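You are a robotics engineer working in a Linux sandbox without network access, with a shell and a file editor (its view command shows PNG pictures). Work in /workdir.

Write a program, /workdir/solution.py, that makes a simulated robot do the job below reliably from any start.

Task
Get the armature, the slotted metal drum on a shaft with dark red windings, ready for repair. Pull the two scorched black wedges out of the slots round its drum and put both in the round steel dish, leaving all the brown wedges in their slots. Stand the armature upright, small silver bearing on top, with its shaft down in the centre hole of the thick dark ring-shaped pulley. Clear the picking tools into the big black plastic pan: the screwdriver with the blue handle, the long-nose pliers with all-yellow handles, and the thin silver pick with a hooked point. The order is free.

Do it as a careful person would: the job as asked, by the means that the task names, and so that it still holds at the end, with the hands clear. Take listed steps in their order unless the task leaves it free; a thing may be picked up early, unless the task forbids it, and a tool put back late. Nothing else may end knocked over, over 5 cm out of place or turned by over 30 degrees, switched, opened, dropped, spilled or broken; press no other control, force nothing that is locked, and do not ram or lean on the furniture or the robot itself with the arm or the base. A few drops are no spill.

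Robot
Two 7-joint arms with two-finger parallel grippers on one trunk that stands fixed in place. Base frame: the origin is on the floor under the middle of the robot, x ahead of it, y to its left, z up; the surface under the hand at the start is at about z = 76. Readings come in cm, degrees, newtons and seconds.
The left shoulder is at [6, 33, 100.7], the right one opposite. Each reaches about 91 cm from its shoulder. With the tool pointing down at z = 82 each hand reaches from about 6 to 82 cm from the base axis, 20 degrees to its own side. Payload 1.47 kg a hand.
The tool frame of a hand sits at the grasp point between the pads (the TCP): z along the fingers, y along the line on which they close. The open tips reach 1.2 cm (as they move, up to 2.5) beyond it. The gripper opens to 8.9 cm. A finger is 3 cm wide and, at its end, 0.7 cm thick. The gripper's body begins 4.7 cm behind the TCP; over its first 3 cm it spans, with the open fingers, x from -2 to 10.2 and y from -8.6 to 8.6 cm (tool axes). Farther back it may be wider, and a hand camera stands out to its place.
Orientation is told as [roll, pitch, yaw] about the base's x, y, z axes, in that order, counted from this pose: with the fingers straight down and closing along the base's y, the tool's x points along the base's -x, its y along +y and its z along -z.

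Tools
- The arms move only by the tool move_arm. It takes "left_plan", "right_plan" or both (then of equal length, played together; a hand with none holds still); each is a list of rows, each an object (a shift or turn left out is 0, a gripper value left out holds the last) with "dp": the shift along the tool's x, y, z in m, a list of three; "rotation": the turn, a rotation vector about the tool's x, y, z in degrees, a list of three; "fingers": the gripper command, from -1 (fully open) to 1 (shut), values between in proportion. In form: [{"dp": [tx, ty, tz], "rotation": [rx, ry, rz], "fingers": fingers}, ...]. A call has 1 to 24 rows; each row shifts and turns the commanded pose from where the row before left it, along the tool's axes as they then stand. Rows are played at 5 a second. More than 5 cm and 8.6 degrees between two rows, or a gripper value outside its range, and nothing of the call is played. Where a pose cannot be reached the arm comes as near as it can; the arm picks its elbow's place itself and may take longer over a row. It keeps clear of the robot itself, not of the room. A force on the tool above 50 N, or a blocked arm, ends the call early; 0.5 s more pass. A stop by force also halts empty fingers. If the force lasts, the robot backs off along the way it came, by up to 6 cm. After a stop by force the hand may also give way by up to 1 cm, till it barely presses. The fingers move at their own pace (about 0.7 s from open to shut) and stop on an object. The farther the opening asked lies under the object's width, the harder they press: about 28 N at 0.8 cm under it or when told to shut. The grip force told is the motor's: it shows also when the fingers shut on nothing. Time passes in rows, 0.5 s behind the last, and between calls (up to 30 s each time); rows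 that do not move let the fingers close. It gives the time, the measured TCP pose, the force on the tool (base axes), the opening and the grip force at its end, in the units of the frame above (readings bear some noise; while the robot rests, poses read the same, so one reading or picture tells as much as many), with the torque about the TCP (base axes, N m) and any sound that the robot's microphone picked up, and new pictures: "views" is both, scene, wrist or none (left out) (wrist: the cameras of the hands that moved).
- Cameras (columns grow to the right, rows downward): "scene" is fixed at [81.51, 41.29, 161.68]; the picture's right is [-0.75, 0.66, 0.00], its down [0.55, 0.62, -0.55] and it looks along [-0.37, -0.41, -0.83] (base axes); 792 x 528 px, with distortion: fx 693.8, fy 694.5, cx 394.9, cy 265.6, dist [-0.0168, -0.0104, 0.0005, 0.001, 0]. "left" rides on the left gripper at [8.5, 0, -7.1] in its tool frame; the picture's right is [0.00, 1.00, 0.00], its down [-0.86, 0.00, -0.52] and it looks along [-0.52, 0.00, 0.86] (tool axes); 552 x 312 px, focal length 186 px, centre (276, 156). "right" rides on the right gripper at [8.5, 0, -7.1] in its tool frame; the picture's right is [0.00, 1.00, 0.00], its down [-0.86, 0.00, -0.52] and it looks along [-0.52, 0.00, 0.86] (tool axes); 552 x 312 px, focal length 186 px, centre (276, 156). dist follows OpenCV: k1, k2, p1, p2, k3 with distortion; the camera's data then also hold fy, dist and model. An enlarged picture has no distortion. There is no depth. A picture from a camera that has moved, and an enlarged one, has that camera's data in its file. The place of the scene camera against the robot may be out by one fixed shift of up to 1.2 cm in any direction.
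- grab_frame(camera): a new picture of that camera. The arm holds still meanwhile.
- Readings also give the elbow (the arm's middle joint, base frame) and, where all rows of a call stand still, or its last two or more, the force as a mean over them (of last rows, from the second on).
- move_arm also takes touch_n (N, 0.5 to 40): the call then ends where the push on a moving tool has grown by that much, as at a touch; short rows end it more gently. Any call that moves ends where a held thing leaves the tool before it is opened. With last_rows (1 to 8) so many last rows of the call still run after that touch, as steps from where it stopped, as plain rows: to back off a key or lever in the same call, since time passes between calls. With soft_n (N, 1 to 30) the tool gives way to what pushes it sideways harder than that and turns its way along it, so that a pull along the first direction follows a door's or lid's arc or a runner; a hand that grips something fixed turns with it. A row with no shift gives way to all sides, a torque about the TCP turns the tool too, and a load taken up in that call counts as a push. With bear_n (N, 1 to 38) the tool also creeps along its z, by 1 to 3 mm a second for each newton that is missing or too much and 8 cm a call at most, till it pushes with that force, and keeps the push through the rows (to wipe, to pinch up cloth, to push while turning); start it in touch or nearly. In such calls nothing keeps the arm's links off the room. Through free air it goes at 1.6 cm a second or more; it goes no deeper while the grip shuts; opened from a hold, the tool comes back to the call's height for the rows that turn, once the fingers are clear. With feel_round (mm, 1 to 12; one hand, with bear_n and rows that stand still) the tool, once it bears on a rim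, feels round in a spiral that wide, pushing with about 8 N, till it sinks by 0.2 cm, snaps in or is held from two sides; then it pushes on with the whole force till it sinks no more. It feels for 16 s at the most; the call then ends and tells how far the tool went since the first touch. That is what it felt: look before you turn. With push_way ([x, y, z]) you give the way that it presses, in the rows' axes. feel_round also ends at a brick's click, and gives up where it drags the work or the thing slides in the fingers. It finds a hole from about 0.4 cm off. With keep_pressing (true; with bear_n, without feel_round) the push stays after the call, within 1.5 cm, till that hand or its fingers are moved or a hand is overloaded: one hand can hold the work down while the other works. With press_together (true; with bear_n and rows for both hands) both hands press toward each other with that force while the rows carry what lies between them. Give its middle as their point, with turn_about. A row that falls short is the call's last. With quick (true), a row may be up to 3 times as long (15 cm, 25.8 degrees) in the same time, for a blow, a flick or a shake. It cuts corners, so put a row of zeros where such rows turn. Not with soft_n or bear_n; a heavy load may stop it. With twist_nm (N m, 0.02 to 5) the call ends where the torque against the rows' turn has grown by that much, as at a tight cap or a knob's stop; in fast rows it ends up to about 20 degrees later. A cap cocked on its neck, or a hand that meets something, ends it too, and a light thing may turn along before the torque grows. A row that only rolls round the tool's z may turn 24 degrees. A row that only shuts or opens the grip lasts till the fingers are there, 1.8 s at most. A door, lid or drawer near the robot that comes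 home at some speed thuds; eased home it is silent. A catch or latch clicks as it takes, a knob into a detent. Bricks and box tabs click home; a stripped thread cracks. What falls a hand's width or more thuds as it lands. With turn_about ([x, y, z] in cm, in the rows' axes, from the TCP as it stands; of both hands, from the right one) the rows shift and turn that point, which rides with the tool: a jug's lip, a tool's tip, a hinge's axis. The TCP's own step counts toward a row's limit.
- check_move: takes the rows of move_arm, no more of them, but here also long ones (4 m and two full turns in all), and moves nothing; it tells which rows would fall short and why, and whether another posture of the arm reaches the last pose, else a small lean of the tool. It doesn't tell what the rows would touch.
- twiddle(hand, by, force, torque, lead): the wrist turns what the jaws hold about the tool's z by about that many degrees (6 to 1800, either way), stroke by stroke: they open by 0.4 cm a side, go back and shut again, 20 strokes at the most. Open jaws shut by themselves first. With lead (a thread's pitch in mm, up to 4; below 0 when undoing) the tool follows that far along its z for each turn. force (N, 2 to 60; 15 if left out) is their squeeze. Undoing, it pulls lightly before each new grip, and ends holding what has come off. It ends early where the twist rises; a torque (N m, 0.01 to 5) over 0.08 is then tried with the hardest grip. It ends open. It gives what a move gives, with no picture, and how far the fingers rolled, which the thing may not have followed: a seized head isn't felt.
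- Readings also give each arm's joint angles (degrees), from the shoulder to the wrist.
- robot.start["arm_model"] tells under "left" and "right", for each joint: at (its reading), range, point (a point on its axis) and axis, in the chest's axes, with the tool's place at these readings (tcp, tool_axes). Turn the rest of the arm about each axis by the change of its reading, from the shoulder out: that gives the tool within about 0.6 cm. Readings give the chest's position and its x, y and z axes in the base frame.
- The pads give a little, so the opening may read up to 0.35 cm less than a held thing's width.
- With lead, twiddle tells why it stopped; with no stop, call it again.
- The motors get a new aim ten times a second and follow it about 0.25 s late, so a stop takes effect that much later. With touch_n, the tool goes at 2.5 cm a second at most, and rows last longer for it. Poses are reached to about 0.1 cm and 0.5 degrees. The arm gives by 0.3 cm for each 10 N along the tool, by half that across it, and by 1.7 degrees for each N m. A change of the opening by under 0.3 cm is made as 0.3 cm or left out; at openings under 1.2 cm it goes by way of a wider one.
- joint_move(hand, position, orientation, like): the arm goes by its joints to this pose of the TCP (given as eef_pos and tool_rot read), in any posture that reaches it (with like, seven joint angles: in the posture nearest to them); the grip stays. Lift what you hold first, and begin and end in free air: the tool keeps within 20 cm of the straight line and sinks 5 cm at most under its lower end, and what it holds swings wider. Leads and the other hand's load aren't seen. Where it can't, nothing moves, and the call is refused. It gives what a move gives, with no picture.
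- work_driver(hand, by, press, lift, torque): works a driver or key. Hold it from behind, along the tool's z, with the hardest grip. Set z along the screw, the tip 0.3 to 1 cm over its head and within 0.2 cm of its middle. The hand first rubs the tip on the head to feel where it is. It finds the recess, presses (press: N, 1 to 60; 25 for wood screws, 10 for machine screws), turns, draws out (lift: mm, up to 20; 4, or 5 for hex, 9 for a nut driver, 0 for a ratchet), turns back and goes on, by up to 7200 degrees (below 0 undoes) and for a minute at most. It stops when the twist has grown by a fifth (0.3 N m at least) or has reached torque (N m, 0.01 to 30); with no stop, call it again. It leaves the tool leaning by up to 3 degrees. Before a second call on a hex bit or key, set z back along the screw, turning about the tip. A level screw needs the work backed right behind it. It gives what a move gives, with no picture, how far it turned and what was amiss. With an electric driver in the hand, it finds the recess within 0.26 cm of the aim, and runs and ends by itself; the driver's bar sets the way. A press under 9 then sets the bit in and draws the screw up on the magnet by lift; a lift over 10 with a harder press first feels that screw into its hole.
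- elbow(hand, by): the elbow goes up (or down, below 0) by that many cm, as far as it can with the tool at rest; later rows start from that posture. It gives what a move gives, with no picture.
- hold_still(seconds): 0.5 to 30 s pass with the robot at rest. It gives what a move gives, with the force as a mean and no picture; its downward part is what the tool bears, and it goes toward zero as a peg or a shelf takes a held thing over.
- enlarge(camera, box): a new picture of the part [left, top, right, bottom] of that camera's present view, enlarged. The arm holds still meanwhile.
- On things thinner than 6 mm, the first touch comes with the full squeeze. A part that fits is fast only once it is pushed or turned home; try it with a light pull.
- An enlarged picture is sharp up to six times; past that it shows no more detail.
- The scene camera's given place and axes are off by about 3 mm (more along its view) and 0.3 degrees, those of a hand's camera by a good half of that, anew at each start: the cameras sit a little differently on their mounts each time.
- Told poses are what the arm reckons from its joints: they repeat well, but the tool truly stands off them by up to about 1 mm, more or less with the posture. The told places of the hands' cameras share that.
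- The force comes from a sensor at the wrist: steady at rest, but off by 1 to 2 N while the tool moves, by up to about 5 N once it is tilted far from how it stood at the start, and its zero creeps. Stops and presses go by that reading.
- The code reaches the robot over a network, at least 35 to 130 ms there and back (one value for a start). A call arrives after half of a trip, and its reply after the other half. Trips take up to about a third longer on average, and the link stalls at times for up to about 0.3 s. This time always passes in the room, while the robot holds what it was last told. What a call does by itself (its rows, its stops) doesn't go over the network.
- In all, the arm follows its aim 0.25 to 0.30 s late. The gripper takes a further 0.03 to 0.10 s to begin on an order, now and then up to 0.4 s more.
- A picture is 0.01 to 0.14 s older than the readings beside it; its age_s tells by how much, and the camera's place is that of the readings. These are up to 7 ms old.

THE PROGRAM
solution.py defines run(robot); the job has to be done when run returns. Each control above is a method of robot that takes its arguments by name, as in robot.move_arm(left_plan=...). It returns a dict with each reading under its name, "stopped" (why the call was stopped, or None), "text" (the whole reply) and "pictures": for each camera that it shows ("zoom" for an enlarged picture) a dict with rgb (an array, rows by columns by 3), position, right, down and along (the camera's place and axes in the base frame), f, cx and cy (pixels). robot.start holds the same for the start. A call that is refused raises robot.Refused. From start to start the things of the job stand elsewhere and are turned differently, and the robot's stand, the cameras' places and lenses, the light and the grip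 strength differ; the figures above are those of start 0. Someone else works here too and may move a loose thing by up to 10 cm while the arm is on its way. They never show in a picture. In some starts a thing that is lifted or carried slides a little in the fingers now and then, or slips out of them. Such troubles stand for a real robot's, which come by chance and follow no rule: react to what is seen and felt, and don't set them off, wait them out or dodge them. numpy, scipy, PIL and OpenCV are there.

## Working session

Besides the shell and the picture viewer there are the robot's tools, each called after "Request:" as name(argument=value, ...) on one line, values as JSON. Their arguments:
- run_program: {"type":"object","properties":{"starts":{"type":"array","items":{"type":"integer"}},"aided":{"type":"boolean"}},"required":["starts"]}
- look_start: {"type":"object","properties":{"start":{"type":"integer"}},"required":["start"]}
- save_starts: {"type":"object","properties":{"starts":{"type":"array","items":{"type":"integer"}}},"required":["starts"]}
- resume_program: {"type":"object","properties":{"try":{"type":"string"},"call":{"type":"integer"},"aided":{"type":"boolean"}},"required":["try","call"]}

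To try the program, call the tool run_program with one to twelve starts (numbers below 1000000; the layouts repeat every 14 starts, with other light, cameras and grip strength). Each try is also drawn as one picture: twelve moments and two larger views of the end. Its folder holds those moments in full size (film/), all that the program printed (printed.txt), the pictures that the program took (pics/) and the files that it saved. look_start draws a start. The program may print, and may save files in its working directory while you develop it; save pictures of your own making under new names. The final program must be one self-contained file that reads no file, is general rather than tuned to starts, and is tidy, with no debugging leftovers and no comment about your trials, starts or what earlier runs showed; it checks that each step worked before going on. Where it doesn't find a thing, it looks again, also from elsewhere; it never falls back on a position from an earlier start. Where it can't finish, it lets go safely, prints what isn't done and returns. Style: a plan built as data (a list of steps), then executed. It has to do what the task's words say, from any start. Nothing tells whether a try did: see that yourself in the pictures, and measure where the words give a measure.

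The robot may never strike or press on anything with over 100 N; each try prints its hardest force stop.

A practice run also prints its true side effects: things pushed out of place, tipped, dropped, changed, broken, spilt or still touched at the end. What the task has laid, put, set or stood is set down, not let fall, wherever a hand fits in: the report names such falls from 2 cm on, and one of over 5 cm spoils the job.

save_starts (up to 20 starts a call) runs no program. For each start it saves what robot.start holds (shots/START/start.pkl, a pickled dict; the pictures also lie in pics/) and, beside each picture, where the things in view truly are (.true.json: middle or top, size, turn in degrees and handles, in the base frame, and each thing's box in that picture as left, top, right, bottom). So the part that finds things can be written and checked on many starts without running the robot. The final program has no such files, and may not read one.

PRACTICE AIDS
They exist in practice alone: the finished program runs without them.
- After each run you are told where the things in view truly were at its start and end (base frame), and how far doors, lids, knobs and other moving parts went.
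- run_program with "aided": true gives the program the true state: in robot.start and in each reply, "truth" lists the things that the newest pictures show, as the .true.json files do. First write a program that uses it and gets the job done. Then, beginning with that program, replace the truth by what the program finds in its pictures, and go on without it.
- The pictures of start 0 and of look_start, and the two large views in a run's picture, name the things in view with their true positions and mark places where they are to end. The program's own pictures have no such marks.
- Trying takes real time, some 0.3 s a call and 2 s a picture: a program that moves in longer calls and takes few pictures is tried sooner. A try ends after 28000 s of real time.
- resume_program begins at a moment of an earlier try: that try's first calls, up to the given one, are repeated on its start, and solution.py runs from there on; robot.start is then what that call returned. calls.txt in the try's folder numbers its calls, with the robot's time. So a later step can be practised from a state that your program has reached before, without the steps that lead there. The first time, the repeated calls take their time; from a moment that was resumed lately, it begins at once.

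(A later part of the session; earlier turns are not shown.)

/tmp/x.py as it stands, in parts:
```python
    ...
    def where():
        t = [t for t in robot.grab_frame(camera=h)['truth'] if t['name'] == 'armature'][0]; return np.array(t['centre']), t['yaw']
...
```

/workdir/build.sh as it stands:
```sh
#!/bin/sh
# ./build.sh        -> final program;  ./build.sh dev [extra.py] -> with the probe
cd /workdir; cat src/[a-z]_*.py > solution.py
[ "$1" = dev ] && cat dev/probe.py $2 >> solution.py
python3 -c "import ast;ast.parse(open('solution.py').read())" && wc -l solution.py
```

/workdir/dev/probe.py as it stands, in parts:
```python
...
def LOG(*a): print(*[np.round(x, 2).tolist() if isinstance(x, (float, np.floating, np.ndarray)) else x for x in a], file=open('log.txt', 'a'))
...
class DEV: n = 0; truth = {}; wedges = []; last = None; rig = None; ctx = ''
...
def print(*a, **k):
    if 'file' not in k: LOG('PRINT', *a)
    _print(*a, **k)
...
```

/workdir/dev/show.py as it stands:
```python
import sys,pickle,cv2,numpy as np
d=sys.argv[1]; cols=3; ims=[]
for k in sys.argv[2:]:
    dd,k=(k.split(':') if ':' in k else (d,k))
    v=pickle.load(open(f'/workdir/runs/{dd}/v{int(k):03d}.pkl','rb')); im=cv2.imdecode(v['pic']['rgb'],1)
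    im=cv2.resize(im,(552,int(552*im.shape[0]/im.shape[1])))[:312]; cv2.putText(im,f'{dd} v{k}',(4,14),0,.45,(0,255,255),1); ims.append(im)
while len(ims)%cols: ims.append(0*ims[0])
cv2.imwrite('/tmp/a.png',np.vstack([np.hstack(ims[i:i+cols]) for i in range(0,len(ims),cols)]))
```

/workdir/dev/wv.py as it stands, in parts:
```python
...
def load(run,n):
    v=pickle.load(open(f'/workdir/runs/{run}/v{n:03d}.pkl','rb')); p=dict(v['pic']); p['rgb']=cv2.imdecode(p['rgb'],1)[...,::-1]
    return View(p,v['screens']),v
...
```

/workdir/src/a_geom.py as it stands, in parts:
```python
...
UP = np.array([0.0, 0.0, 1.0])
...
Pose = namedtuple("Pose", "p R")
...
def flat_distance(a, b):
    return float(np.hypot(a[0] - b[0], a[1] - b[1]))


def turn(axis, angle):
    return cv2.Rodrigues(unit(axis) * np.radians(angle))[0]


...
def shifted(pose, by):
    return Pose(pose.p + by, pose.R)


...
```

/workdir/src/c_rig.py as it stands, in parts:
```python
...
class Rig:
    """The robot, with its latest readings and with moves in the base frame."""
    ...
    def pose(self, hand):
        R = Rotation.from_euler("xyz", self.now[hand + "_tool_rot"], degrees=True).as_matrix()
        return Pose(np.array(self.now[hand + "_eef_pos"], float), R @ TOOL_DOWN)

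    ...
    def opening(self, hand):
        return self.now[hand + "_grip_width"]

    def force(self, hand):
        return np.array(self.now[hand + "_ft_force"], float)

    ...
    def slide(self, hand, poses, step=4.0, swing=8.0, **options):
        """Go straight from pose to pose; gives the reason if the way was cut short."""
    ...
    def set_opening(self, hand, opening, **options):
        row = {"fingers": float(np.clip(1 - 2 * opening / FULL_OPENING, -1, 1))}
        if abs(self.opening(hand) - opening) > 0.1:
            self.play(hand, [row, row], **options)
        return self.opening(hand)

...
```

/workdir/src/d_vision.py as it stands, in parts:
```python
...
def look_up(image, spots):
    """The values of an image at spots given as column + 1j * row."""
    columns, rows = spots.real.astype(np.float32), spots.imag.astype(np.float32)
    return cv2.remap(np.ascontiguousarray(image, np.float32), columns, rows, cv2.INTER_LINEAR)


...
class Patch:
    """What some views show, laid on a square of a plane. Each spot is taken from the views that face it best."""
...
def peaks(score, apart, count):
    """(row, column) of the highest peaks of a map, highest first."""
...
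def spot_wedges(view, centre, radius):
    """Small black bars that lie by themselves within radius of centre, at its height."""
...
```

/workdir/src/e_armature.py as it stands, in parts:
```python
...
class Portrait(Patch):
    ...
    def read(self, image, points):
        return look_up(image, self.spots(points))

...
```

Request:
resume_program(try="032_start9", call=114, aided=true)

```text
start 9: the program ran to its end; ended at 255 s after 50 calls; force stops 0; side effects: armature bearing is still touched; picture: runs/033_start9/film.png
truly, at the start (base frame, cm): scorched slot wedge middle [64.1, 5.1, 83.7], turned -132.0 degrees; steel parts dish middle [38.9, -19.1, 78.1], turned -174.0 degrees; scorched slot wedge middle [61.6, 7.0, 83.3], turned -132.0 degrees; armature middle [62.7, 5.2, 80.2], turned -132.0 degrees; pulley bore top [75.2, 8.1, 76.8], turned -90.0 degrees; screwdriver middle [67.0, -15.1, 77.8], turned 17.0 degrees; drain pan middle [29.0, 33.1, 78.9], turned -111.0 degrees; long nose pliers middle [69.5, -19.1, 77.0], turned 14.0 degrees; hook pick middle [59.7, 11.9, 76.9], turned -32.0 degrees; compressor shaft middle [57.6, 25.4, 87.8], turned to -0.0 degrees (shut 0.0, open 360.0); compressor middle [58.0, 26.1, 82.0], turned -90.0 degrees; socket wrench middle [53.4, 15.0, 76.8], turned 4.0 degrees; armature bearing middle [60.4, 2.6, 82.9], turned to -0.0 degrees (shut 0.0, open 360.0); cold chisel middle [62.9, 18.3, 77.0], turned 1.0 degrees; wire scrap middle [54.5, 3.4, 76.6], turned -82.0 degrees; slot wedge middle [65.4, 5.2, 82.4], turned -132.0 degrees
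truly, at the end (base frame, cm): steel parts dish middle [38.9, -19.1, 78.1], turned -174.0 degrees; scorched slot wedge middle [58.4, -9.5, 76.6], turned -74.0 degrees; armature middle [75.1, 8.0, 82.3], turned 29.0 degrees; pulley bore top [75.2, 8.1, 76.8], turned -90.0 degrees; screwdriver middle [67.0, -15.1, 77.8], turned 17.0 degrees; drain pan middle [29.0, 33.1, 78.9], turned -111.0 degrees; long nose pliers middle [69.5, -19.1, 77.0], turned 14.0 degrees; hook pick middle [59.7, 11.9, 76.9], turned -32.0 degrees; armature bearing middle [75.1, 8.0, 86.7], turned to 1.6 degrees (shut 0.0, open 360.0); slot wedge middle [78.2, 9.6, 82.2], turned 29.0 degrees; deep socket middle [64.2, -4.5, 77.4], turned -129.0 degrees; extension bar middle [61.4, -0.6, 77.0], turned -164.0 degrees; pulley middle [75.2, 8.1, 78.3], turned -90.0 degrees; pulley bearing middle [75.2, 8.1, 78.6], turned to -0.0 degrees (shut 0.0, open 360.0); wire scrap middle [54.8, 1.0, 76.6], turned -20.0 degrees; long nose pliers handle middle [68.2, -17.8, 77.0], turned to 0.0 degrees (shut 0.0, open 32.0)
truly, parts that move: compressor shaft turns from 0 (shut) to 360 (open) degrees: -0 at the start, -0 to -0 on the way, -0 at the end; armature bearing turns from 0 (shut) to 360 (open) degrees: -0 at the start, -0 to 1.6 on the way, 1.6 at the end; long nose pliers handle turns from 0 (shut) to 32 (open) degrees: 0 at the start, 0 to 0 on the way, 0 at the end; puller tip slides from -50 (shut) to 20 (open) mm: -0 at the start, -0 to -0 on the way, -0 at the end; puller right jaw turns from -8 (shut) to 30 (open) degrees: -0 at the start, -0 to -0 on the way, -0 at the end; pulley bearing turns from 0 (shut) to 360 (open) degrees: -0 at the start, -0 to -0 on the way, -0 at the end; puller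 left jaw turns from -8 (shut) to 30 (open) degrees: -0 at the start, -0 to -0 on the way, -0 at the end
```

```bash
cd /workdir; grep -E "TRY" runs/033*/log.txt | cut -c1-190
```

```text
TRY 0.0 0.1 0.0 20.8 0.05 lifted 0.0 19.6 stopped in row 3 (right hand): the held thing left the tool;
TRY 0.32 0.1 0.0 21.1 0.04 lifted 0.4 0.4 stopped in row 3 (right hand): the held thing left the tool;
TRY 0.0 0.1 0.0 21.0 0.05 lifted 0.0 21.6 stopped in row 3 (right hand): the held thing left the tool;
TRY 0.26 0.1 0.0 20.7 0.05 lifted 0.2 0.0 stopped in row 3 (right hand): the held thing left the tool;
TRY 0.2 0.1 0.0 21.3 0.04 lifted 0.2 0.0 stopped in row 3 (right hand): the held thing left the tool;
TRY 0.0 0.1 0.0 21.1 0.06 lifted 0.0 22.0 stopped in row 3 (right hand): the held thing left the tool;
TRY 0.26 0.3 0.0 20.9 0.05 lifted 0.2 0.1 stopped in row 3 (right hand): the held thing left the tool;
TRY 0.3 0.0 0.4 0.0 0.02 lifted 0.4 0.1 None
TRY 0.12 0.1 0.0 21.1 0.05 lifted 0.0 22.0 stopped in row 3 (right hand): the held thing left the tool;
TRY 0.3 0.15 0.0 21.3 0.05 lifted 0.4 0.0 stopped in row 3 (right hand): the held thing left the tool;
```

```bash
cd /workdir; cat > dev/pinch_exp2.py <<'E'

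# ===== DEV: flat pinch experiment, resumed with the open fingers on the mat
def run(robot):
    rig = Rig.__new__(Rig); rig.robot, rig.now, hand = robot, robot.start, 'right'
    g = rig.pose(hand); tip = g.p + 2.5 * g.R[:, 2]
    def attempt(tag, skew=0, roll=0, lean=0, along=0, press=0.2, first=None, wide=1.5, across=0):
        R = turn(UP, skew) @ g.R @ turn([0, 1, 0], lean) @ turn([1, 0, 0], roll)
        corners = np.array([(x, y, 2.5) for x in (-1.5, 1.5) for y in (-.9, .9)]) @ R.T
        p = tip + along * g.R[:, 0] + across * g.R[:, 1] - 2.5 * R[:, 2]; p[2] = tip[2] - corners[:, 2].min()
        rig.slide(hand, [shifted(rig.pose(hand), .5 * UP), Pose(p + .5 * UP, R)], step=1.5); rig.set_opening(hand, wide)
        rig.slide(hand, [Pose(p + 0.1 * UP, R), Pose(p - press * UP, R)], step=0.4)
        if first: rig.set_opening(hand, first)
        b = rig.opening(hand)
        rig.set_opening(hand, 0); a = (b, rig.opening(hand), rig.force(hand)[2], rig.pose(hand).p[2] - p[2])
        ok = rig.opening(hand) > 0.05
        stop = ok and rig.slide(hand, [Pose(p + 2.5 * UP, R)], step=1)
        LOG('TRY', tag, *map(float, a), 'lifted', rig.opening(hand), stop and stop[:60])
        if ok: rig.slide(hand, [Pose(p + 0.05 * UP, R)], step=0.6)
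        rig.set_opening(hand, 1.5)
        return ok
    for kw in [dict(first=0.6), dict(press=1.0), dict(along=1.8), dict(along=-1.8), dict(roll=2), dict(roll=-2), dict(roll=5), dict(roll=-5), dict(lean=3), dict(lean=-3),
               dict(across=0.45), dict(across=-0.45), dict(skew=15, wide=2), dict(skew=-35, wide=2.6)]:
        if attempt(str(kw), **kw):
            if attempt('control'): LOG('TRY state is good now')
E
./build.sh dev dev/pinch_exp2.py
```

```text
1959 solution.py
```

Request:
resume_program(try="032_start9", call=114)

```text
start 9: the program ran to its end; ended at 269 s after 59 calls; force stops 0; side effects: armature is still touched; armature bearing is still touched; wedge is still touched; wedge does not stay where it was left; picture: runs/034_start9/film.png
truly, at the start (base frame, cm): scorched slot wedge middle [64.1, 5.1, 83.7], turned -132.0 degrees; steel parts dish middle [38.9, -19.1, 78.1], turned -174.0 degrees; scorched slot wedge middle [61.6, 7.0, 83.3], turned -132.0 degrees; armature middle [62.7, 5.2, 80.2], turned -132.0 degrees; pulley bore top [75.2, 8.1, 76.8], turned -90.0 degrees; screwdriver middle [67.0, -15.1, 77.8], turned 17.0 degrees; drain pan middle [29.0, 33.1, 78.9], turned -111.0 degrees; long nose pliers middle [69.5, -19.1, 77.0], turned 14.0 degrees; hook pick middle [59.7, 11.9, 76.9], turned -32.0 degrees; compressor shaft middle [57.6, 25.4, 87.8], turned to -0.0 degrees (shut 0.0, open 360.0); compressor middle [58.0, 26.1, 82.0], turned -90.0 degrees; socket wrench middle [53.4, 15.0, 76.8], turned 4.0 degrees; armature bearing middle [60.4, 2.6, 82.9], turned to -0.0 degrees (shut 0.0, open 360.0); cold chisel middle [62.9, 18.3, 77.0], turned 1.0 degrees; wire scrap middle [54.5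, 3.4, 76.6], turned -82.0 degrees; slot wedge middle [65.4, 5.2, 82.4], turned -132.0 degrees
truly, at the end (base frame, cm): scorched slot wedge middle [71.7, 7.4, 83.7], turned 28.0 degrees; steel parts dish middle [38.9, -19.1, 78.1], turned -174.0 degrees; scorched slot wedge middle [57.7, -9.4, 76.9], turned -79.0 degrees; armature middle [75.1, 8.0, 82.3], turned 28.0 degrees; pulley bore top [75.2, 8.1, 76.8], turned -90.0 degrees; screwdriver middle [67.0, -15.1, 77.8], turned 17.0 degrees; drain pan middle [29.0, 33.1, 78.9], turned -111.0 degrees; long nose pliers middle [69.5, -19.1, 77.0], turned 14.0 degrees; hook pick middle [59.7, 11.9, 76.9], turned -32.0 degrees; armature bearing middle [75.1, 8.0, 86.7], turned to 2.0 degrees (shut 0.0, open 360.0); slot wedge middle [72.0, 9.5, 82.2], turned 28.0 degrees; slot wedge middle [72.6, 10.4, 82.2], turned 28.0 degrees; slot wedge middle [71.7, 8.4, 82.2], turned 28.0 degrees; slot wedge middle [73.5, 11.0, 82.2], turned 28.0 degrees; slot wedge middle [78.5, 8.6, 82.2], turned 28.0 degrees; deep socket middle [64.2, -4.5, 77.4], turned -129.0 degrees
truly, parts that move: compressor shaft turns from 0 (shut) to 360 (open) degrees: -0 at the start, -0 to -0 on the way, -0 at the end; armature bearing turns from 0 (shut) to 360 (open) degrees: -0 at the start, -0 to 2 on the way, 2 at the end
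```

```bash
cd /workdir; grep -E "TRY" runs/034*/log.txt | cut -c1-190
```

```text
TRY {'first': 0.6} 0.48 0.0 3.7 0.06 lifted 0.0 False
TRY {'press': 1.0} 1.52 0.0 13.9 -0.0 lifted 0.0 False
TRY {'along': 1.8} 1.48 0.0 12.2 0.01 lifted 0.0 False
TRY {'along': -1.8} 1.52 0.0 9.1 0.01 lifted 0.0 False
TRY {'roll': 2} 1.48 0.0 3.2 0.01 lifted 0.0 False
TRY {'roll': -2} 1.52 0.0 3.0 0.02 lifted 0.0 False
TRY {'roll': 5} 1.48 0.0 2.3 -0.02 lifted 0.0 False
TRY {'roll': -5} 1.48 0.0 2.3 -0.01 lifted 0.0 False
TRY {'lean': 3} 1.48 0.0 2.5 0.01 lifted 0.0 False
TRY {'lean': -3} 1.48 0.0 3.1 -0.01 lifted 0.0 False
TRY {'across': 0.45} 1.48 0.0 1.5 -0.08 lifted 0.0 False
TRY {'across': -0.45} 1.48 0.0 3.6 0.05 lifted 0.0 False
TRY {'skew': 15, 'wide': 2} 2.0 0.0 3.3 0.05 lifted 0.0 False
TRY {'skew': -35, 'wide': 2.6} 2.64 0.0 5.2 0.02 lifted 0.0 False
```

```bash
cd /workdir; grep -n "DROP" runs/028_start121/log.txt; sed -n 128,175p runs/028_start121/log.txt | cut -c1-170; grep -n "def spot_wedges" -B2 -A45 src/*.py | cut -d- -f3- | cut -c1-140
```

```text
42:DROP wedge 12 of 19 at [52.89, -12.81, 86.73]
128:DROP wedge 9 of 18 at [53.26, -5.94, 86.67]
DROP wedge 9 of 18 at [53.26, -5.94, 86.67]
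  rest [-0.3, 0.6, 0.4]
PRINT Setback on the way to 'both scorched wedges lie in the dish': the wedge slipped out of the fingers.
  v79 dish 0.87 err [-0.07, -0.11] 0
FOUND dish err [-0.07, -0.11] 0 t 570
  v80 wedges count 1 true [[55.6, -5.8, 76.7], [38.9, -21.6, 77.6]]
  v81 wedges true [[55.6, -5.8, 76.7], [38.9, -21.6, 77.6]]
  v82 wedges true [[55.6, -5.8, 76.7], [38.9, -21.6, 77.6]]
  v83 wedges true [[55.6, -5.8, 76.7], [38.9, -21.6, 77.6]]
  v84 wedges true [[55.6, -5.8, 76.7], [38.9, -21.6, 77.6]]
  v85 wedges true [[55.6, -5.8, 76.7], [38.9, -21.6, 77.6]]
  v86 wedges true [[55.6, -5.8, 76.7], [38.9, -21.6, 77.6]]
  v87 wedges true [[55.6, -5.8, 76.7], [38.9, -21.6, 77.6]]
  v88 wedges true [[55.6, -5.8, 76.7], [38.9, -21.6, 77.6]]
  v89 wedges true [[55.6, -5.8, 76.7], [38.9, -21.6, 77.6]]
  v90 wedges true [[55.6, -5.8, 76.7], [38.9, -21.6, 77.6]]
PRINT Lost on the way to 'both scorched wedges lie in the dish': a wedge is nowhere to be seen.
  v91 dish 0.87 err [-0.07, -0.11] 0
FOUND dish err [-0.07, -0.11] 0 t 582
  v92 wedges count 1 true [[55.6, -5.8, 76.7], [38.9, -21.6, 77.6]]
  v93 dish 0.87 err [-0.07, -0.11] 0
FOUND dish err [-0.07, -0.11] 0 t 582
  v94 wedges count 1 true [[55.6, -5.8, 76.7], [38.9, -21.6, 77.6]]
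  v95 wedges true [[55.6, -5.8, 76.7], [38.9, -21.6, 77.6]]
  v96 wedges true [[55.6, -5.8, 76.7], [38.9, -21.6, 77.6]]
  v97 wedges true [[55.6, -5.8, 76.7], [38.9, -21.6, 77.6]]
  v98 wedges true [[55.6, -5.8, 76.7], [38.9, -21.6, 77.6]]
  v99 wedges true [[55.6, -5.8, 76.7], [38.9, -21.6, 77.6]]
  v100 wedges true [[55.6, -5.8, 76.7], [38.9, -21.6, 77.6]]
  v101 wedges true [[55.6, -5.8, 76.7], [38.9, -21.6, 77.6]]
  v102 wedges true [[55.6, -5.8, 76.7], [38.9, -21.6, 77.6]]
  v103 wedges true [[55.6, -5.8, 76.7], [38.9, -21.6, 77.6]]
  v104 wedges true [[55.6, -5.8, 76.7], [38.9, -21.6, 77.6]]
PRINT Lost on the way to 'both scorched wedges still lie in the dish': a wedge is nowhere to be seen.
  v105 dish 0.87 err [-0.07, -0.11] 0
FOUND dish err [-0.07, -0.11] 0 t 594
  v106 wedges count 1 true [[55.6, -5.8, 76.7], [38.9, -21.6, 77.6]]
  v107 wedges true [[55.6, -5.8, 76.7], [38.9, -21.6, 77.6]]
  v108 wedges true [[55.6, -5.8, 76.7], [38.9, -21.6, 77.6]]
  v109 wedges (0.27, [60.3, -1.5]) true [[55.6, -5.8, 76.7], [38.9, -21.6, 77.6]]
  v110 wedges true [[55.6, -5.8, 76.7], [38.9, -21.6, 77.6]]
  v111 wedges (0.32, [62.2, -15.4]) true [[55.6, -5.8, 76.7], [38.9, -21.6, 77.6]]
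  v112 wedges true [[55.6, -5.8, 76.7], [38.9, -21.6, 77.6]]
  v113 wedges true [[55.6, -5.8, 76.7], [38.9, -21.6, 77.6]]
  v114 wedges true [[55.6, -5.8, 76.7], [38.9, -21.6, 77.6]]
  v115 wedges true [[55.6, -5.8, 76.7], [38.9, -21.6, 77.6]]
  v116 wedges true [[55.6, -5.8, 76.7], [38.9, -21.6, 77.6]]
  v117 wedges true [[55.6, -5.8, 76.7], [38.9, -21.6, 77.6]]


src/d_vision.py:308:def spot_wedges(view, centre, radius):
    """Small black bars that lie by themselves within radius of centre, at its height."""
    patch, found = Patch([view], Pose(centre, np.eye(3)), radius + 2, 24), []
    for blob in sooty_blobs(patch):
        pose, length, width, area = bar_like(patch, blob)
        is_bar = 1.7 < length < 2.3 and width < 0.6 and area > max(0.2, 0.85 * length * width)
        if is_bar and flat_distance(pose.p, centre) < radius:
            gap = cv2.distanceTransform((~blob).astype(np.uint8), cv2.DIST_L2, 3) / patch.scale
            around = (gap > 0.2) & (gap < 0.7)
            if patch.clear[around].all() and patch.maps["grey"][around].mean() < 0.6:
                found.append(Sighting(1 - patch.maps["slender"][around].mean() - abs(length - 2) / 2, pose))
    return best_first(found)


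def count_wedges(view, centre, radius):
    """How many wedges lie on a bright floor within radius of centre. Two may touch; their shadows are left out."""
    patch, count = Patch([view], Pose(centre, np.eye(3)), radius + 2, 24), 0
    light = patch.maps["light"]
    floor = np.median(light[np.linalg.norm(patch.points - centre, axis=-1) < radius])
    for blob in sooty_blobs(patch):
        darkest = np.percentile(light[blob], 15)
        if darkest < floor - 0.5:
            pose, length, width, area = bar_like(patch, blob & (light < (darkest + floor) / 2))
            if flat_distance(pose.p, centre) < radius and 1.5 < length < 4.4 and area < 1.9:
                count += 2 if area > 0.4 and (length > 2.4 or width > 0.65) else 1
    return count


def best_first(sightings):
    return sorted(sightings, key=lambda sighting: -sighting.score)
```

```bash
cd /workdir; python3 dev/show.py 028_start121 81 82 83 84 85 86; sed -n 280,307p src/d_vision.py; cat dev/load.py dev/wv.py
```

```text
def end_for_end(name, pose):
    """The pose in which a thing covers the same ground the other way round."""
    along = np.array(SHAPES[name].body)[:, 0]
    return Pose(pose.p + (along.min() + along.max()) * pose.R[:, 0], rolled(pose.R))


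def best_flat(name, view, centre, radius):
    """The best fit of a flat thing within about radius of centre, whichever way round it lies."""
    pose = spot_flat(name, [view], centre, radius, 1)[0].pose
    poses = [pose, end_for_end(name, pose)] if SHAPES[name].period == 360 else [pose]
    return best_first(measure_flat(name, [view], pose) for pose in poses)[0]


def sooty_blobs(patch):
    """A mask for each small black thing on the patch."""
    _, labels, stats, _ = cv2.connectedComponentsWithStats((patch.maps["sooty"] > 0.5).astype(np.uint8))
    return [labels == k for k in np.flatnonzero(stats[1:, cv2.CC_STAT_AREA] > 0.15 * patch.scale ** 2) + 1]


def bar_like(patch, blob):
    """The pose, length and width of the bar that is most like a blob, and the blob's area."""
    points = patch.points[blob]
    variances, axes = np.linalg.eigh(np.cov(points[:, :2].T))
    width, length = np.sqrt(12 * np.abs(variances))
    return Pose(points.mean(axis=0), turn(UP, azimuth_of(axes[:, 1]))), length, width, len(points) / patch.scale ** 2


import sys,pickle,time,json,glob,os
for f in ('a_geom','b_kin','c_rig','d_vision','e_armature'):
    if os.path.exists(f'/workdir/src/{f}.py'): exec(compile(open(f'/workdir/src/{f}.py').read(),f,'exec'))
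NAMES = dict(pliers='long nose pliers', pick='hook pick', pan='drain pan', dish='steel parts dish', pulley='pulley bore', wedge='scorched slot wedge')
def true_pose(name,t):
    c=np.array(t.get('centre',t.get('top')),float); R=turn(UP,t['yaw'])
    if name in('armature','wedge'): R=R@turn([0,1,0],t['tilt'])
    if name=='pliers': c=c+R@[2.23,0.68,0.1]
    if name=='pick': c=c+R@[-0.35,-0.33,0]
    return Pose(c,R)
def start_truth(n):
    T={}
    for f in glob.glob(f'/workdir/shots/{n}/pics/*.true.json'):
        d=json.load(open(f)); d=d if isinstance(d,list) else d.get('things',d.get('truth'))
        for t in d: T.setdefault(t['name'],t)
    return T
def L(n): return pickle.load(open('/workdir/runs/'+n+'.pkl','rb'))
exec(open('/workdir/dev/load.py').read())
def load(run,n):
    v=pickle.load(open(f'/workdir/runs/{run}/v{n:03d}.pkl','rb')); p=dict(v['pic']); p['rgb']=cv2.imdecode(p['rgb'],1)[...,::-1]
    return View(p,v['screens']),v
def true_arm(v):
    t=v['truth']['armature']; c=np.array(t['centre'],float)
    b=v['truth'].get('armature bearing')
    ax=unit(np.array(b['centre'])-c) if b and abs(np.linalg.norm(np.array(b['centre'])-c)-4.35)<0.4 else true_pose('armature',t).R[:,2]
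    return Pose(c,frame(ax,[1,0.1,0]))
```

View /tmp/a.png

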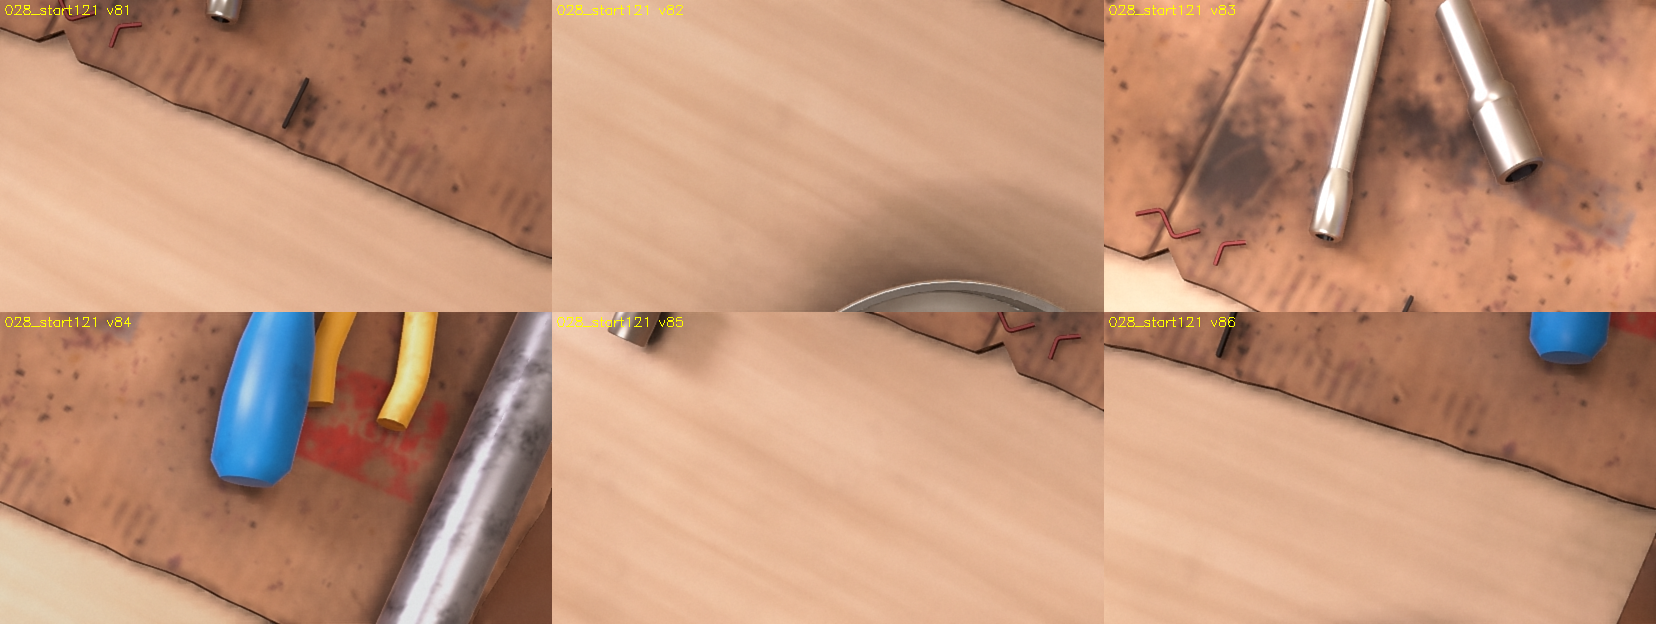

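```bash
cd /workdir; sed -n 1,125p src/d_vision.py; du -sh runs; ls runs/*/v001.pkl | wc -l
```

```text
# --------------------------------------------------------------------------- pictures

BENCH = (20.0, 95.0, 60.0)      # the part of it that the arms can work on: nearest x, farthest x, half width
FEATURES = ("edges", "light", "red", "blue", "yellow", "wine", "slender", "sooty", "grey", "black")


def ramp(value, zero, one):
    return np.clip((value - zero) / (one - zero), 0.0, 1.0)


def blurred(image, sigma):
    return cv2.GaussianBlur(image, (0, 0), sigma) if sigma > 0.25 else image


def look_up(image, spots):
    """The values of an image at spots given as column + 1j * row."""
    columns, rows = spots.real.astype(np.float32), spots.imag.astype(np.float32)
    return cv2.remap(np.ascontiguousarray(image, np.float32), columns, rows, cv2.INTER_LINEAR)


class View:
    """A picture with its camera. Screens are convex clouds of points that hide the scene behind them."""

    def __init__(self, picture, screens=()):
        self.rgb = picture["rgb"].astype(np.float32)
        self.eye = np.array(picture["position"], float)
        self.axes = np.array([picture["right"], picture["down"], picture["along"]], float)
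        self.focal = np.array([picture["f"], picture.get("fy", picture["f"])])
        self.centre = np.array([picture["cx"], picture["cy"]])
        self.distortion = picture.get("dist", (0.0,) * 5)
        self.clear = np.ones(self.rgb.shape[:2], np.float32)
        for cloud in screens:
            if self.depth(cloud).min() > 1:
                corners = np.clip(self.project(cloud), -2e4, 2e4).astype(np.int32)
                cv2.fillConvexPoly(self.clear, cv2.convexHull(corners), 0.0)

    def depth(self, points):
        return (points - self.eye) @ self.axes[2]

    def project(self, points):
        local = (points - self.eye) @ self.axes.T
        x, y = np.moveaxis(local[..., :2] / np.maximum(local[..., 2:], 1e-3), -1, 0)
        k1, k2, p1, p2, k3 = self.distortion
        r2 = np.minimum(x * x + y * y, 1.0)
        gain = 1 + r2 * (k1 + r2 * (k2 + r2 * k3))
        bent = [x * gain + 2 * p1 * x * y + p2 * (r2 + 2 * x * x), y * gain + p1 * (r2 + 2 * y * y) + 2 * p2 * x * y]
        return np.stack(bent, axis=-1) * self.focal + self.centre

    def features(self, points, scale):
        """Edges and colours on a grid of points that has `scale` points to the cm, and where they are in sight."""
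        pixels = np.clip(self.project(points) - 0.5, -9, 9999).astype(np.float32)
        clear = cv2.remap(self.clear, pixels, None, cv2.INTER_NEAREST)
        clear = cv2.erode(clear, np.ones((5, 5), np.uint8))
        if not clear.any():
            return {name: 0 * clear for name in FEATURES}, clear
        fineness = self.focal[0] / np.median(self.depth(points[clear > 0])) / scale
        smooth = blurred(self.rgb, 0.4 * fineness)
        rgb = cv2.remap(smooth, pixels, None, cv2.INTER_LINEAR, borderMode=cv2.BORDER_REPLICATE)
        r, g, b = np.moveaxis(np.log(blurred(rgb, 0.6) + 8), -1, 0)
        light, warm, sallow = (r + g + b) / 3, r - g, g - b
        width = np.hypot(1.0, 0.8 / fineness)
        steps = [(cv2.Sobel(c, -1, 1, 0) + 1j * cv2.Sobel(c, -1, 0, 1)) * width / 3 for c in (light, warm, sallow)]
        edges = sum(s * s for s in steps) / (sum(np.abs(s) ** 2 for s in steps) + 0.13 ** 2)
        bright = np.percentile(light[clear > 0], 75)
        colour = np.dstack([light - 2, 2 * warm + 2, 2 * sallow + 2])
        usual = cv2.medianBlur(np.clip(colour * 60, 0, 255).astype(np.uint8), 2 * int(1.6 * scale) + 1)
        odd = colour - usual / np.float32(60)
        oddness = np.linalg.norm(odd, axis=2)
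        yellow = ramp(sallow - warm, 0.0, 0.2) * ramp(sallow, 0.2, 0.35) * ramp(warm, -0.15, 0.0)
        glaring_yellow = ramp(rgb[..., :2].min(axis=2), 230, 245) * ramp(sallow - warm, 0.02, 0.08)
        return {
            "edges": edges,
            "light": light,
            "red": warm - sallow,
            "blue": ramp(warm, -0.1, -0.45) * ramp(sallow, -0.05, -0.25),
            "yellow": np.maximum(yellow, glaring_yellow),
            "wine": ramp(warm - sallow, 0.27, 0.5) * ramp(warm, 0.25, 0.45) * ramp(light - bright, -0.1, -0.4),
            "slender": ramp(oddness, 0.12, 0.36),
            "sooty": ramp(oddness, 0.2, 0.6) * ramp(odd[..., 0], -0.1, -0.35) * ramp(warm, 0.5, 0.35),
            "grey": ramp(warm + sallow, 0.42, 0.28),
            "black": ramp(light - bright, -0.25, -0.7) * ramp(np.abs(warm - 0.1), 0.45, 0.25),
        }, clear


class Patch:
    """What some views show, laid on a square of a plane. Each spot is taken from the views that face it best."""

    def __init__(self, views, plane, half, scale):
        self.plane, self.scale, self.middle = plane, scale, int(half * scale)
        ticks = np.arange(-self.middle, self.middle + 1) / scale
        points = plane.p + ticks[None, :, None] * plane.R[:, 0] + ticks[:, None, None] * plane.R[:, 1]
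        sums, total = dict.fromkeys(FEATURES, 0.0), 0.0
        for view in views:
            features, clear = view.features(points, scale)
            weight = clear * (0.1 + np.abs(unit(view.eye - points) @ plane.R[:, 2])).astype(np.float32) ** 10
            total = total + weight
            sums = {name: sums[name] + weight * features[name] for name in FEATURES}
        self.points, self.clear = points, (total > 0).astype(np.float32)
        self.maps = {name: sums[name] / np.where(total > 0, total, 1) for name in FEATURES}

    def within(self, score, radius):
        """The smoothed map of scores, struck out beyond radius from the middle and off the bench."""
        x, y, _ = np.moveaxis(self.points, -1, 0)
        near = np.linalg.norm(self.points - self.plane.p, axis=-1) <= radius
        return np.where(near & (x > BENCH[0]) & (x < BENCH[1]) & (np.abs(y) < BENCH[2]), blurred(score, 0.7), -1.0)


# --------------------------------------------------------------------------- flat things

def arc(radius, start=0, end=180, centre=(0, 0)):
    angles = np.radians(np.linspace(start, end, 2 + int(abs(end - start) / 6)))
    return list(centre + radius * np.column_stack([np.cos(angles), np.sin(angles)]))


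# Outlines from above, one half of each, with x along the thing. The body has the colour; lines are further edges.
# The height is that of the outline; a thing looks the same again after period; detail is how finely it is drawn.
# A tell is two boxes (x, x, y, y), by how much more the colour must cover the first, as drawn or mirrored,
# and what failing that takes off the score. Gapes are the angles to which a thing with a pivot may stand open.
Shape = namedtuple("Shape", "height period detail colour body lines tells gapes", defaults=([], [], (0,)))
SHAPES = {
    "screwdriver": Shape(
        TABLE + 1.7, 360, 1.0, "blue",
        body=[(0, 0), (0, 0.7), (-0.7, 1), (-1.6, 0.87), (-3.2, 1.1), (-5.5, 1.3), (-7, 1.15), (-7.85, 0.6),
4.5G	runs
53
```

```bash
cd /workdir; cat > dev/looseset.py <<'E'
# collects the views in which loose wedges were looked for
import glob,pickle,numpy as np,cv2
out=[]; seen=set()
for f in sorted(glob.glob('/workdir/runs/*/v*.pkl')):
    v=pickle.load(open(f,'rb')); ctx=' '.join(v.get('ctx',[]))
    if 'wedges' not in v: continue
    if not ('loose_wedge' in ctx or 'examine:wedge' in ctx or 'watch:wedge' in ctx or ('experiment' in ctx and 'tips' not in ctx)): continue
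    p=v['pic']; eye=np.array(p['position']); al=np.array(p['along']); 
    ray=al+(276-p['cx'])/p['f']*np.array(p['right'])+(156-p['cy'])/p['f']*np.array(p['down'])
    c=eye+ray*(76.5-eye[2])/ray[2]
    loose=[w['centre'] for w in v['wedges'] if w['centre'][2]<78.5]
    key=(f.split('/')[-2],tuple(np.round(c[:2]/1.5)),tuple(np.round(eye/4)),str(np.round(np.array(loose)/0.5)))
    if key in seen: continue
    seen.add(key); out.append((f,c,loose,p['f']))
pickle.dump(out,open('/workdir/runs/looseset.pkl','wb')); print(len(out))
E
python3 dev/looseset.py; python3 - <<'E'
import pickle,collections
s=pickle.load(open('/workdir/runs/looseset.pkl','rb'))
print(collections.Counter(f.split('/')[-2] for f,*_ in s))
E
```

```text
642
Counter({'023_start77': 127, '028_start124': 82, '014_start30': 79, '017_start62': 55, '017_start77': 53, '028_start121': 47, '014_start21': 43, '020_start77': 40, '020_start62': 30, '028_start122': 26, '017_start39': 18, '012_start10': 12, '020_start85': 6, '028_start123': 6, '032_start9': 6, '031_start9': 5, '017_start24': 4, '014_start24': 3})
```

```bash
cd /workdir; cat > dev/bars.py <<'E'
exec(open('/workdir/dev/wv.py').read())
def bar_maps(patch):
    light = patch.maps["light"].astype(np.float32)
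    n = light.shape[0]; grid = np.arange(n)[None, :] + 1j * np.arange(n)[:, None]
    best, yaws, parts = np.full(light.shape, -9.0), np.zeros(light.shape), np.zeros(light.shape + (3,))
    for yaw in range(0, 180, 6):
        way = np.exp(1j * np.radians(yaw)) * patch.scale
        streak = sum(look_up(light, grid + along * way) for along in np.linspace(-0.15, 0.15, 5)) / 5
        at = lambda along, across=0.0: look_up(streak, grid + (along + 1j * across) * way)
        alongs = np.linspace(-0.72, 0.72, 5)
        core = np.array([at(a) for a in alongs])
        left, right = (np.array([at(a, s * 0.4) for a in alongs]) - core for s in (1, -1))
        flanks = np.minimum(np.median(left, axis=0), np.median(right, axis=0))
        tone = core.max(axis=0)
        ends = np.minimum(at(-1.3), at(1.3)) - core.mean(axis=0)
        uneven = core.max(axis=0) - core.min(axis=0)
        score = np.minimum(flanks, ends) - 0.5 * uneven
        better = score > best
        best[better], yaws[better], parts[better] = score[better], yaw, np.dstack([flanks, ends, uneven])[better]
    return best, yaws, parts
if __name__ == '__main__':
    rows = []
    S = pickle.load(open('/workdir/runs/looseset.pkl', 'rb'))[int(sys.argv[1])::2]
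    t0 = time.time()
    for f, c, loose, foc in S:
        view, v = load(f.split('/')[-2], int(f[-7:-4]))
        patch = Patch([view], Pose(c, np.eye(3)), 10, 14)
        ok = cv2.erode(patch.clear, np.ones((31, 31), np.uint8), borderValue=0) > 0
        best, yaws, parts = bar_maps(patch); best = np.where(ok, best, -9).astype(np.float32)
        old = spot_wedges(view, c, 8)
        bright = np.percentile(patch.maps['light'][patch.clear > 0], 75) if patch.clear.any() else 0
        def expect(w):  # where the wedge falls on the plane
            w = np.array(w); return view.eye + (w - view.eye) * (76.5 - view.eye[2]) / (w[2] - view.eye[2])
        hit = set()
        for ij in peaks(best, 20, 4):
            p = patch.points[ij]
            if best[ij] < 0.03: continue
            k = [i for i, w in enumerate(loose) if flat_distance(expect(w), p) < 0.7]; hit |= set(k)
            o = max([s.score for s in old if flat_distance(s.pose.p, p) < 0.7], default=0)
            m = patch.maps; way = np.exp(1j * np.radians(yaws[ij])) * 14; spots = (ij[1] + 1j * ij[0] + np.linspace(-.7, .7, 9) * way)[None]
            ring = (ij[1] + 1j * ij[0] + np.array([a + 1j * b for a in np.linspace(-1, 1, 7) for b in (-.6, .6)]) * way)[None]
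            rows.append(dict(f=f, p=p, true=loose[k[0]] if k else None, score=best[ij], parts=parts[ij], old=o, foc=foc, yaw=yaws[ij], dark=bright - look_up(m['light'], spots).mean(),
                             **{n: look_up(m[n], spots).mean() for n in ('sooty', 'black', 'grey', 'wine', 'red')}, rgrey=look_up(m['grey'], ring).mean(), rslender=look_up(m['slender'], ring).mean()))
        for i, w in enumerate(loose):
            d = np.linalg.norm(patch.points[..., :2] - expect(w)[:2], axis=-1); ij = np.unravel_index(d.argmin(), d.shape)
            if i not in hit and d.min() < .2 and ok[ij]: rows.append(dict(f=f, p=expect(w), true=w, score=0, old=max([s.score for s in old if flat_distance(s.pose.p, expect(w)) < 0.7], default=0), foc=foc))
    pickle.dump(rows, open('/tmp/bars%s.pkl' % sys.argv[1], 'wb')); print(len(rows), time.time() - t0)
E
grep -n "def peaks" -A12 src/*.py; (OMP_NUM_THREADS=1 python3 dev/bars.py 0 & OMP_NUM_THREADS=1 python3 dev/bars.py 1; wait)
```

```text
src/d_vision.py:227:def peaks(score, apart, count):
src/d_vision.py-228-    """(row, column) of the highest peaks of a map, highest first."""
src/d_vision.py-229-    score, found = score.copy(), []
src/d_vision.py-230-    for _ in range(count):
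src/d_vision.py-231-        peak = cv2.minMaxLoc(score)[3]
src/d_vision.py-232-        cv2.circle(score, peak, int(apart), -1.0, -1)
src/d_vision.py-233-        found.append(peak[::-1])
src/d_vision.py-234-    return found
src/d_vision.py-235-
src/d_vision.py-236-
src/d_vision.py-237-def best_fits(shape, patch, yaws, radius, apart, count):
src/d_vision.py-238-    """Where the shape fits best within radius of the middle of the patch."""
src/d_vision.py-239-    scores, forms = match(shape, patch, yaws)
1130 231.3241469860077
1103 232.64722442626953
```

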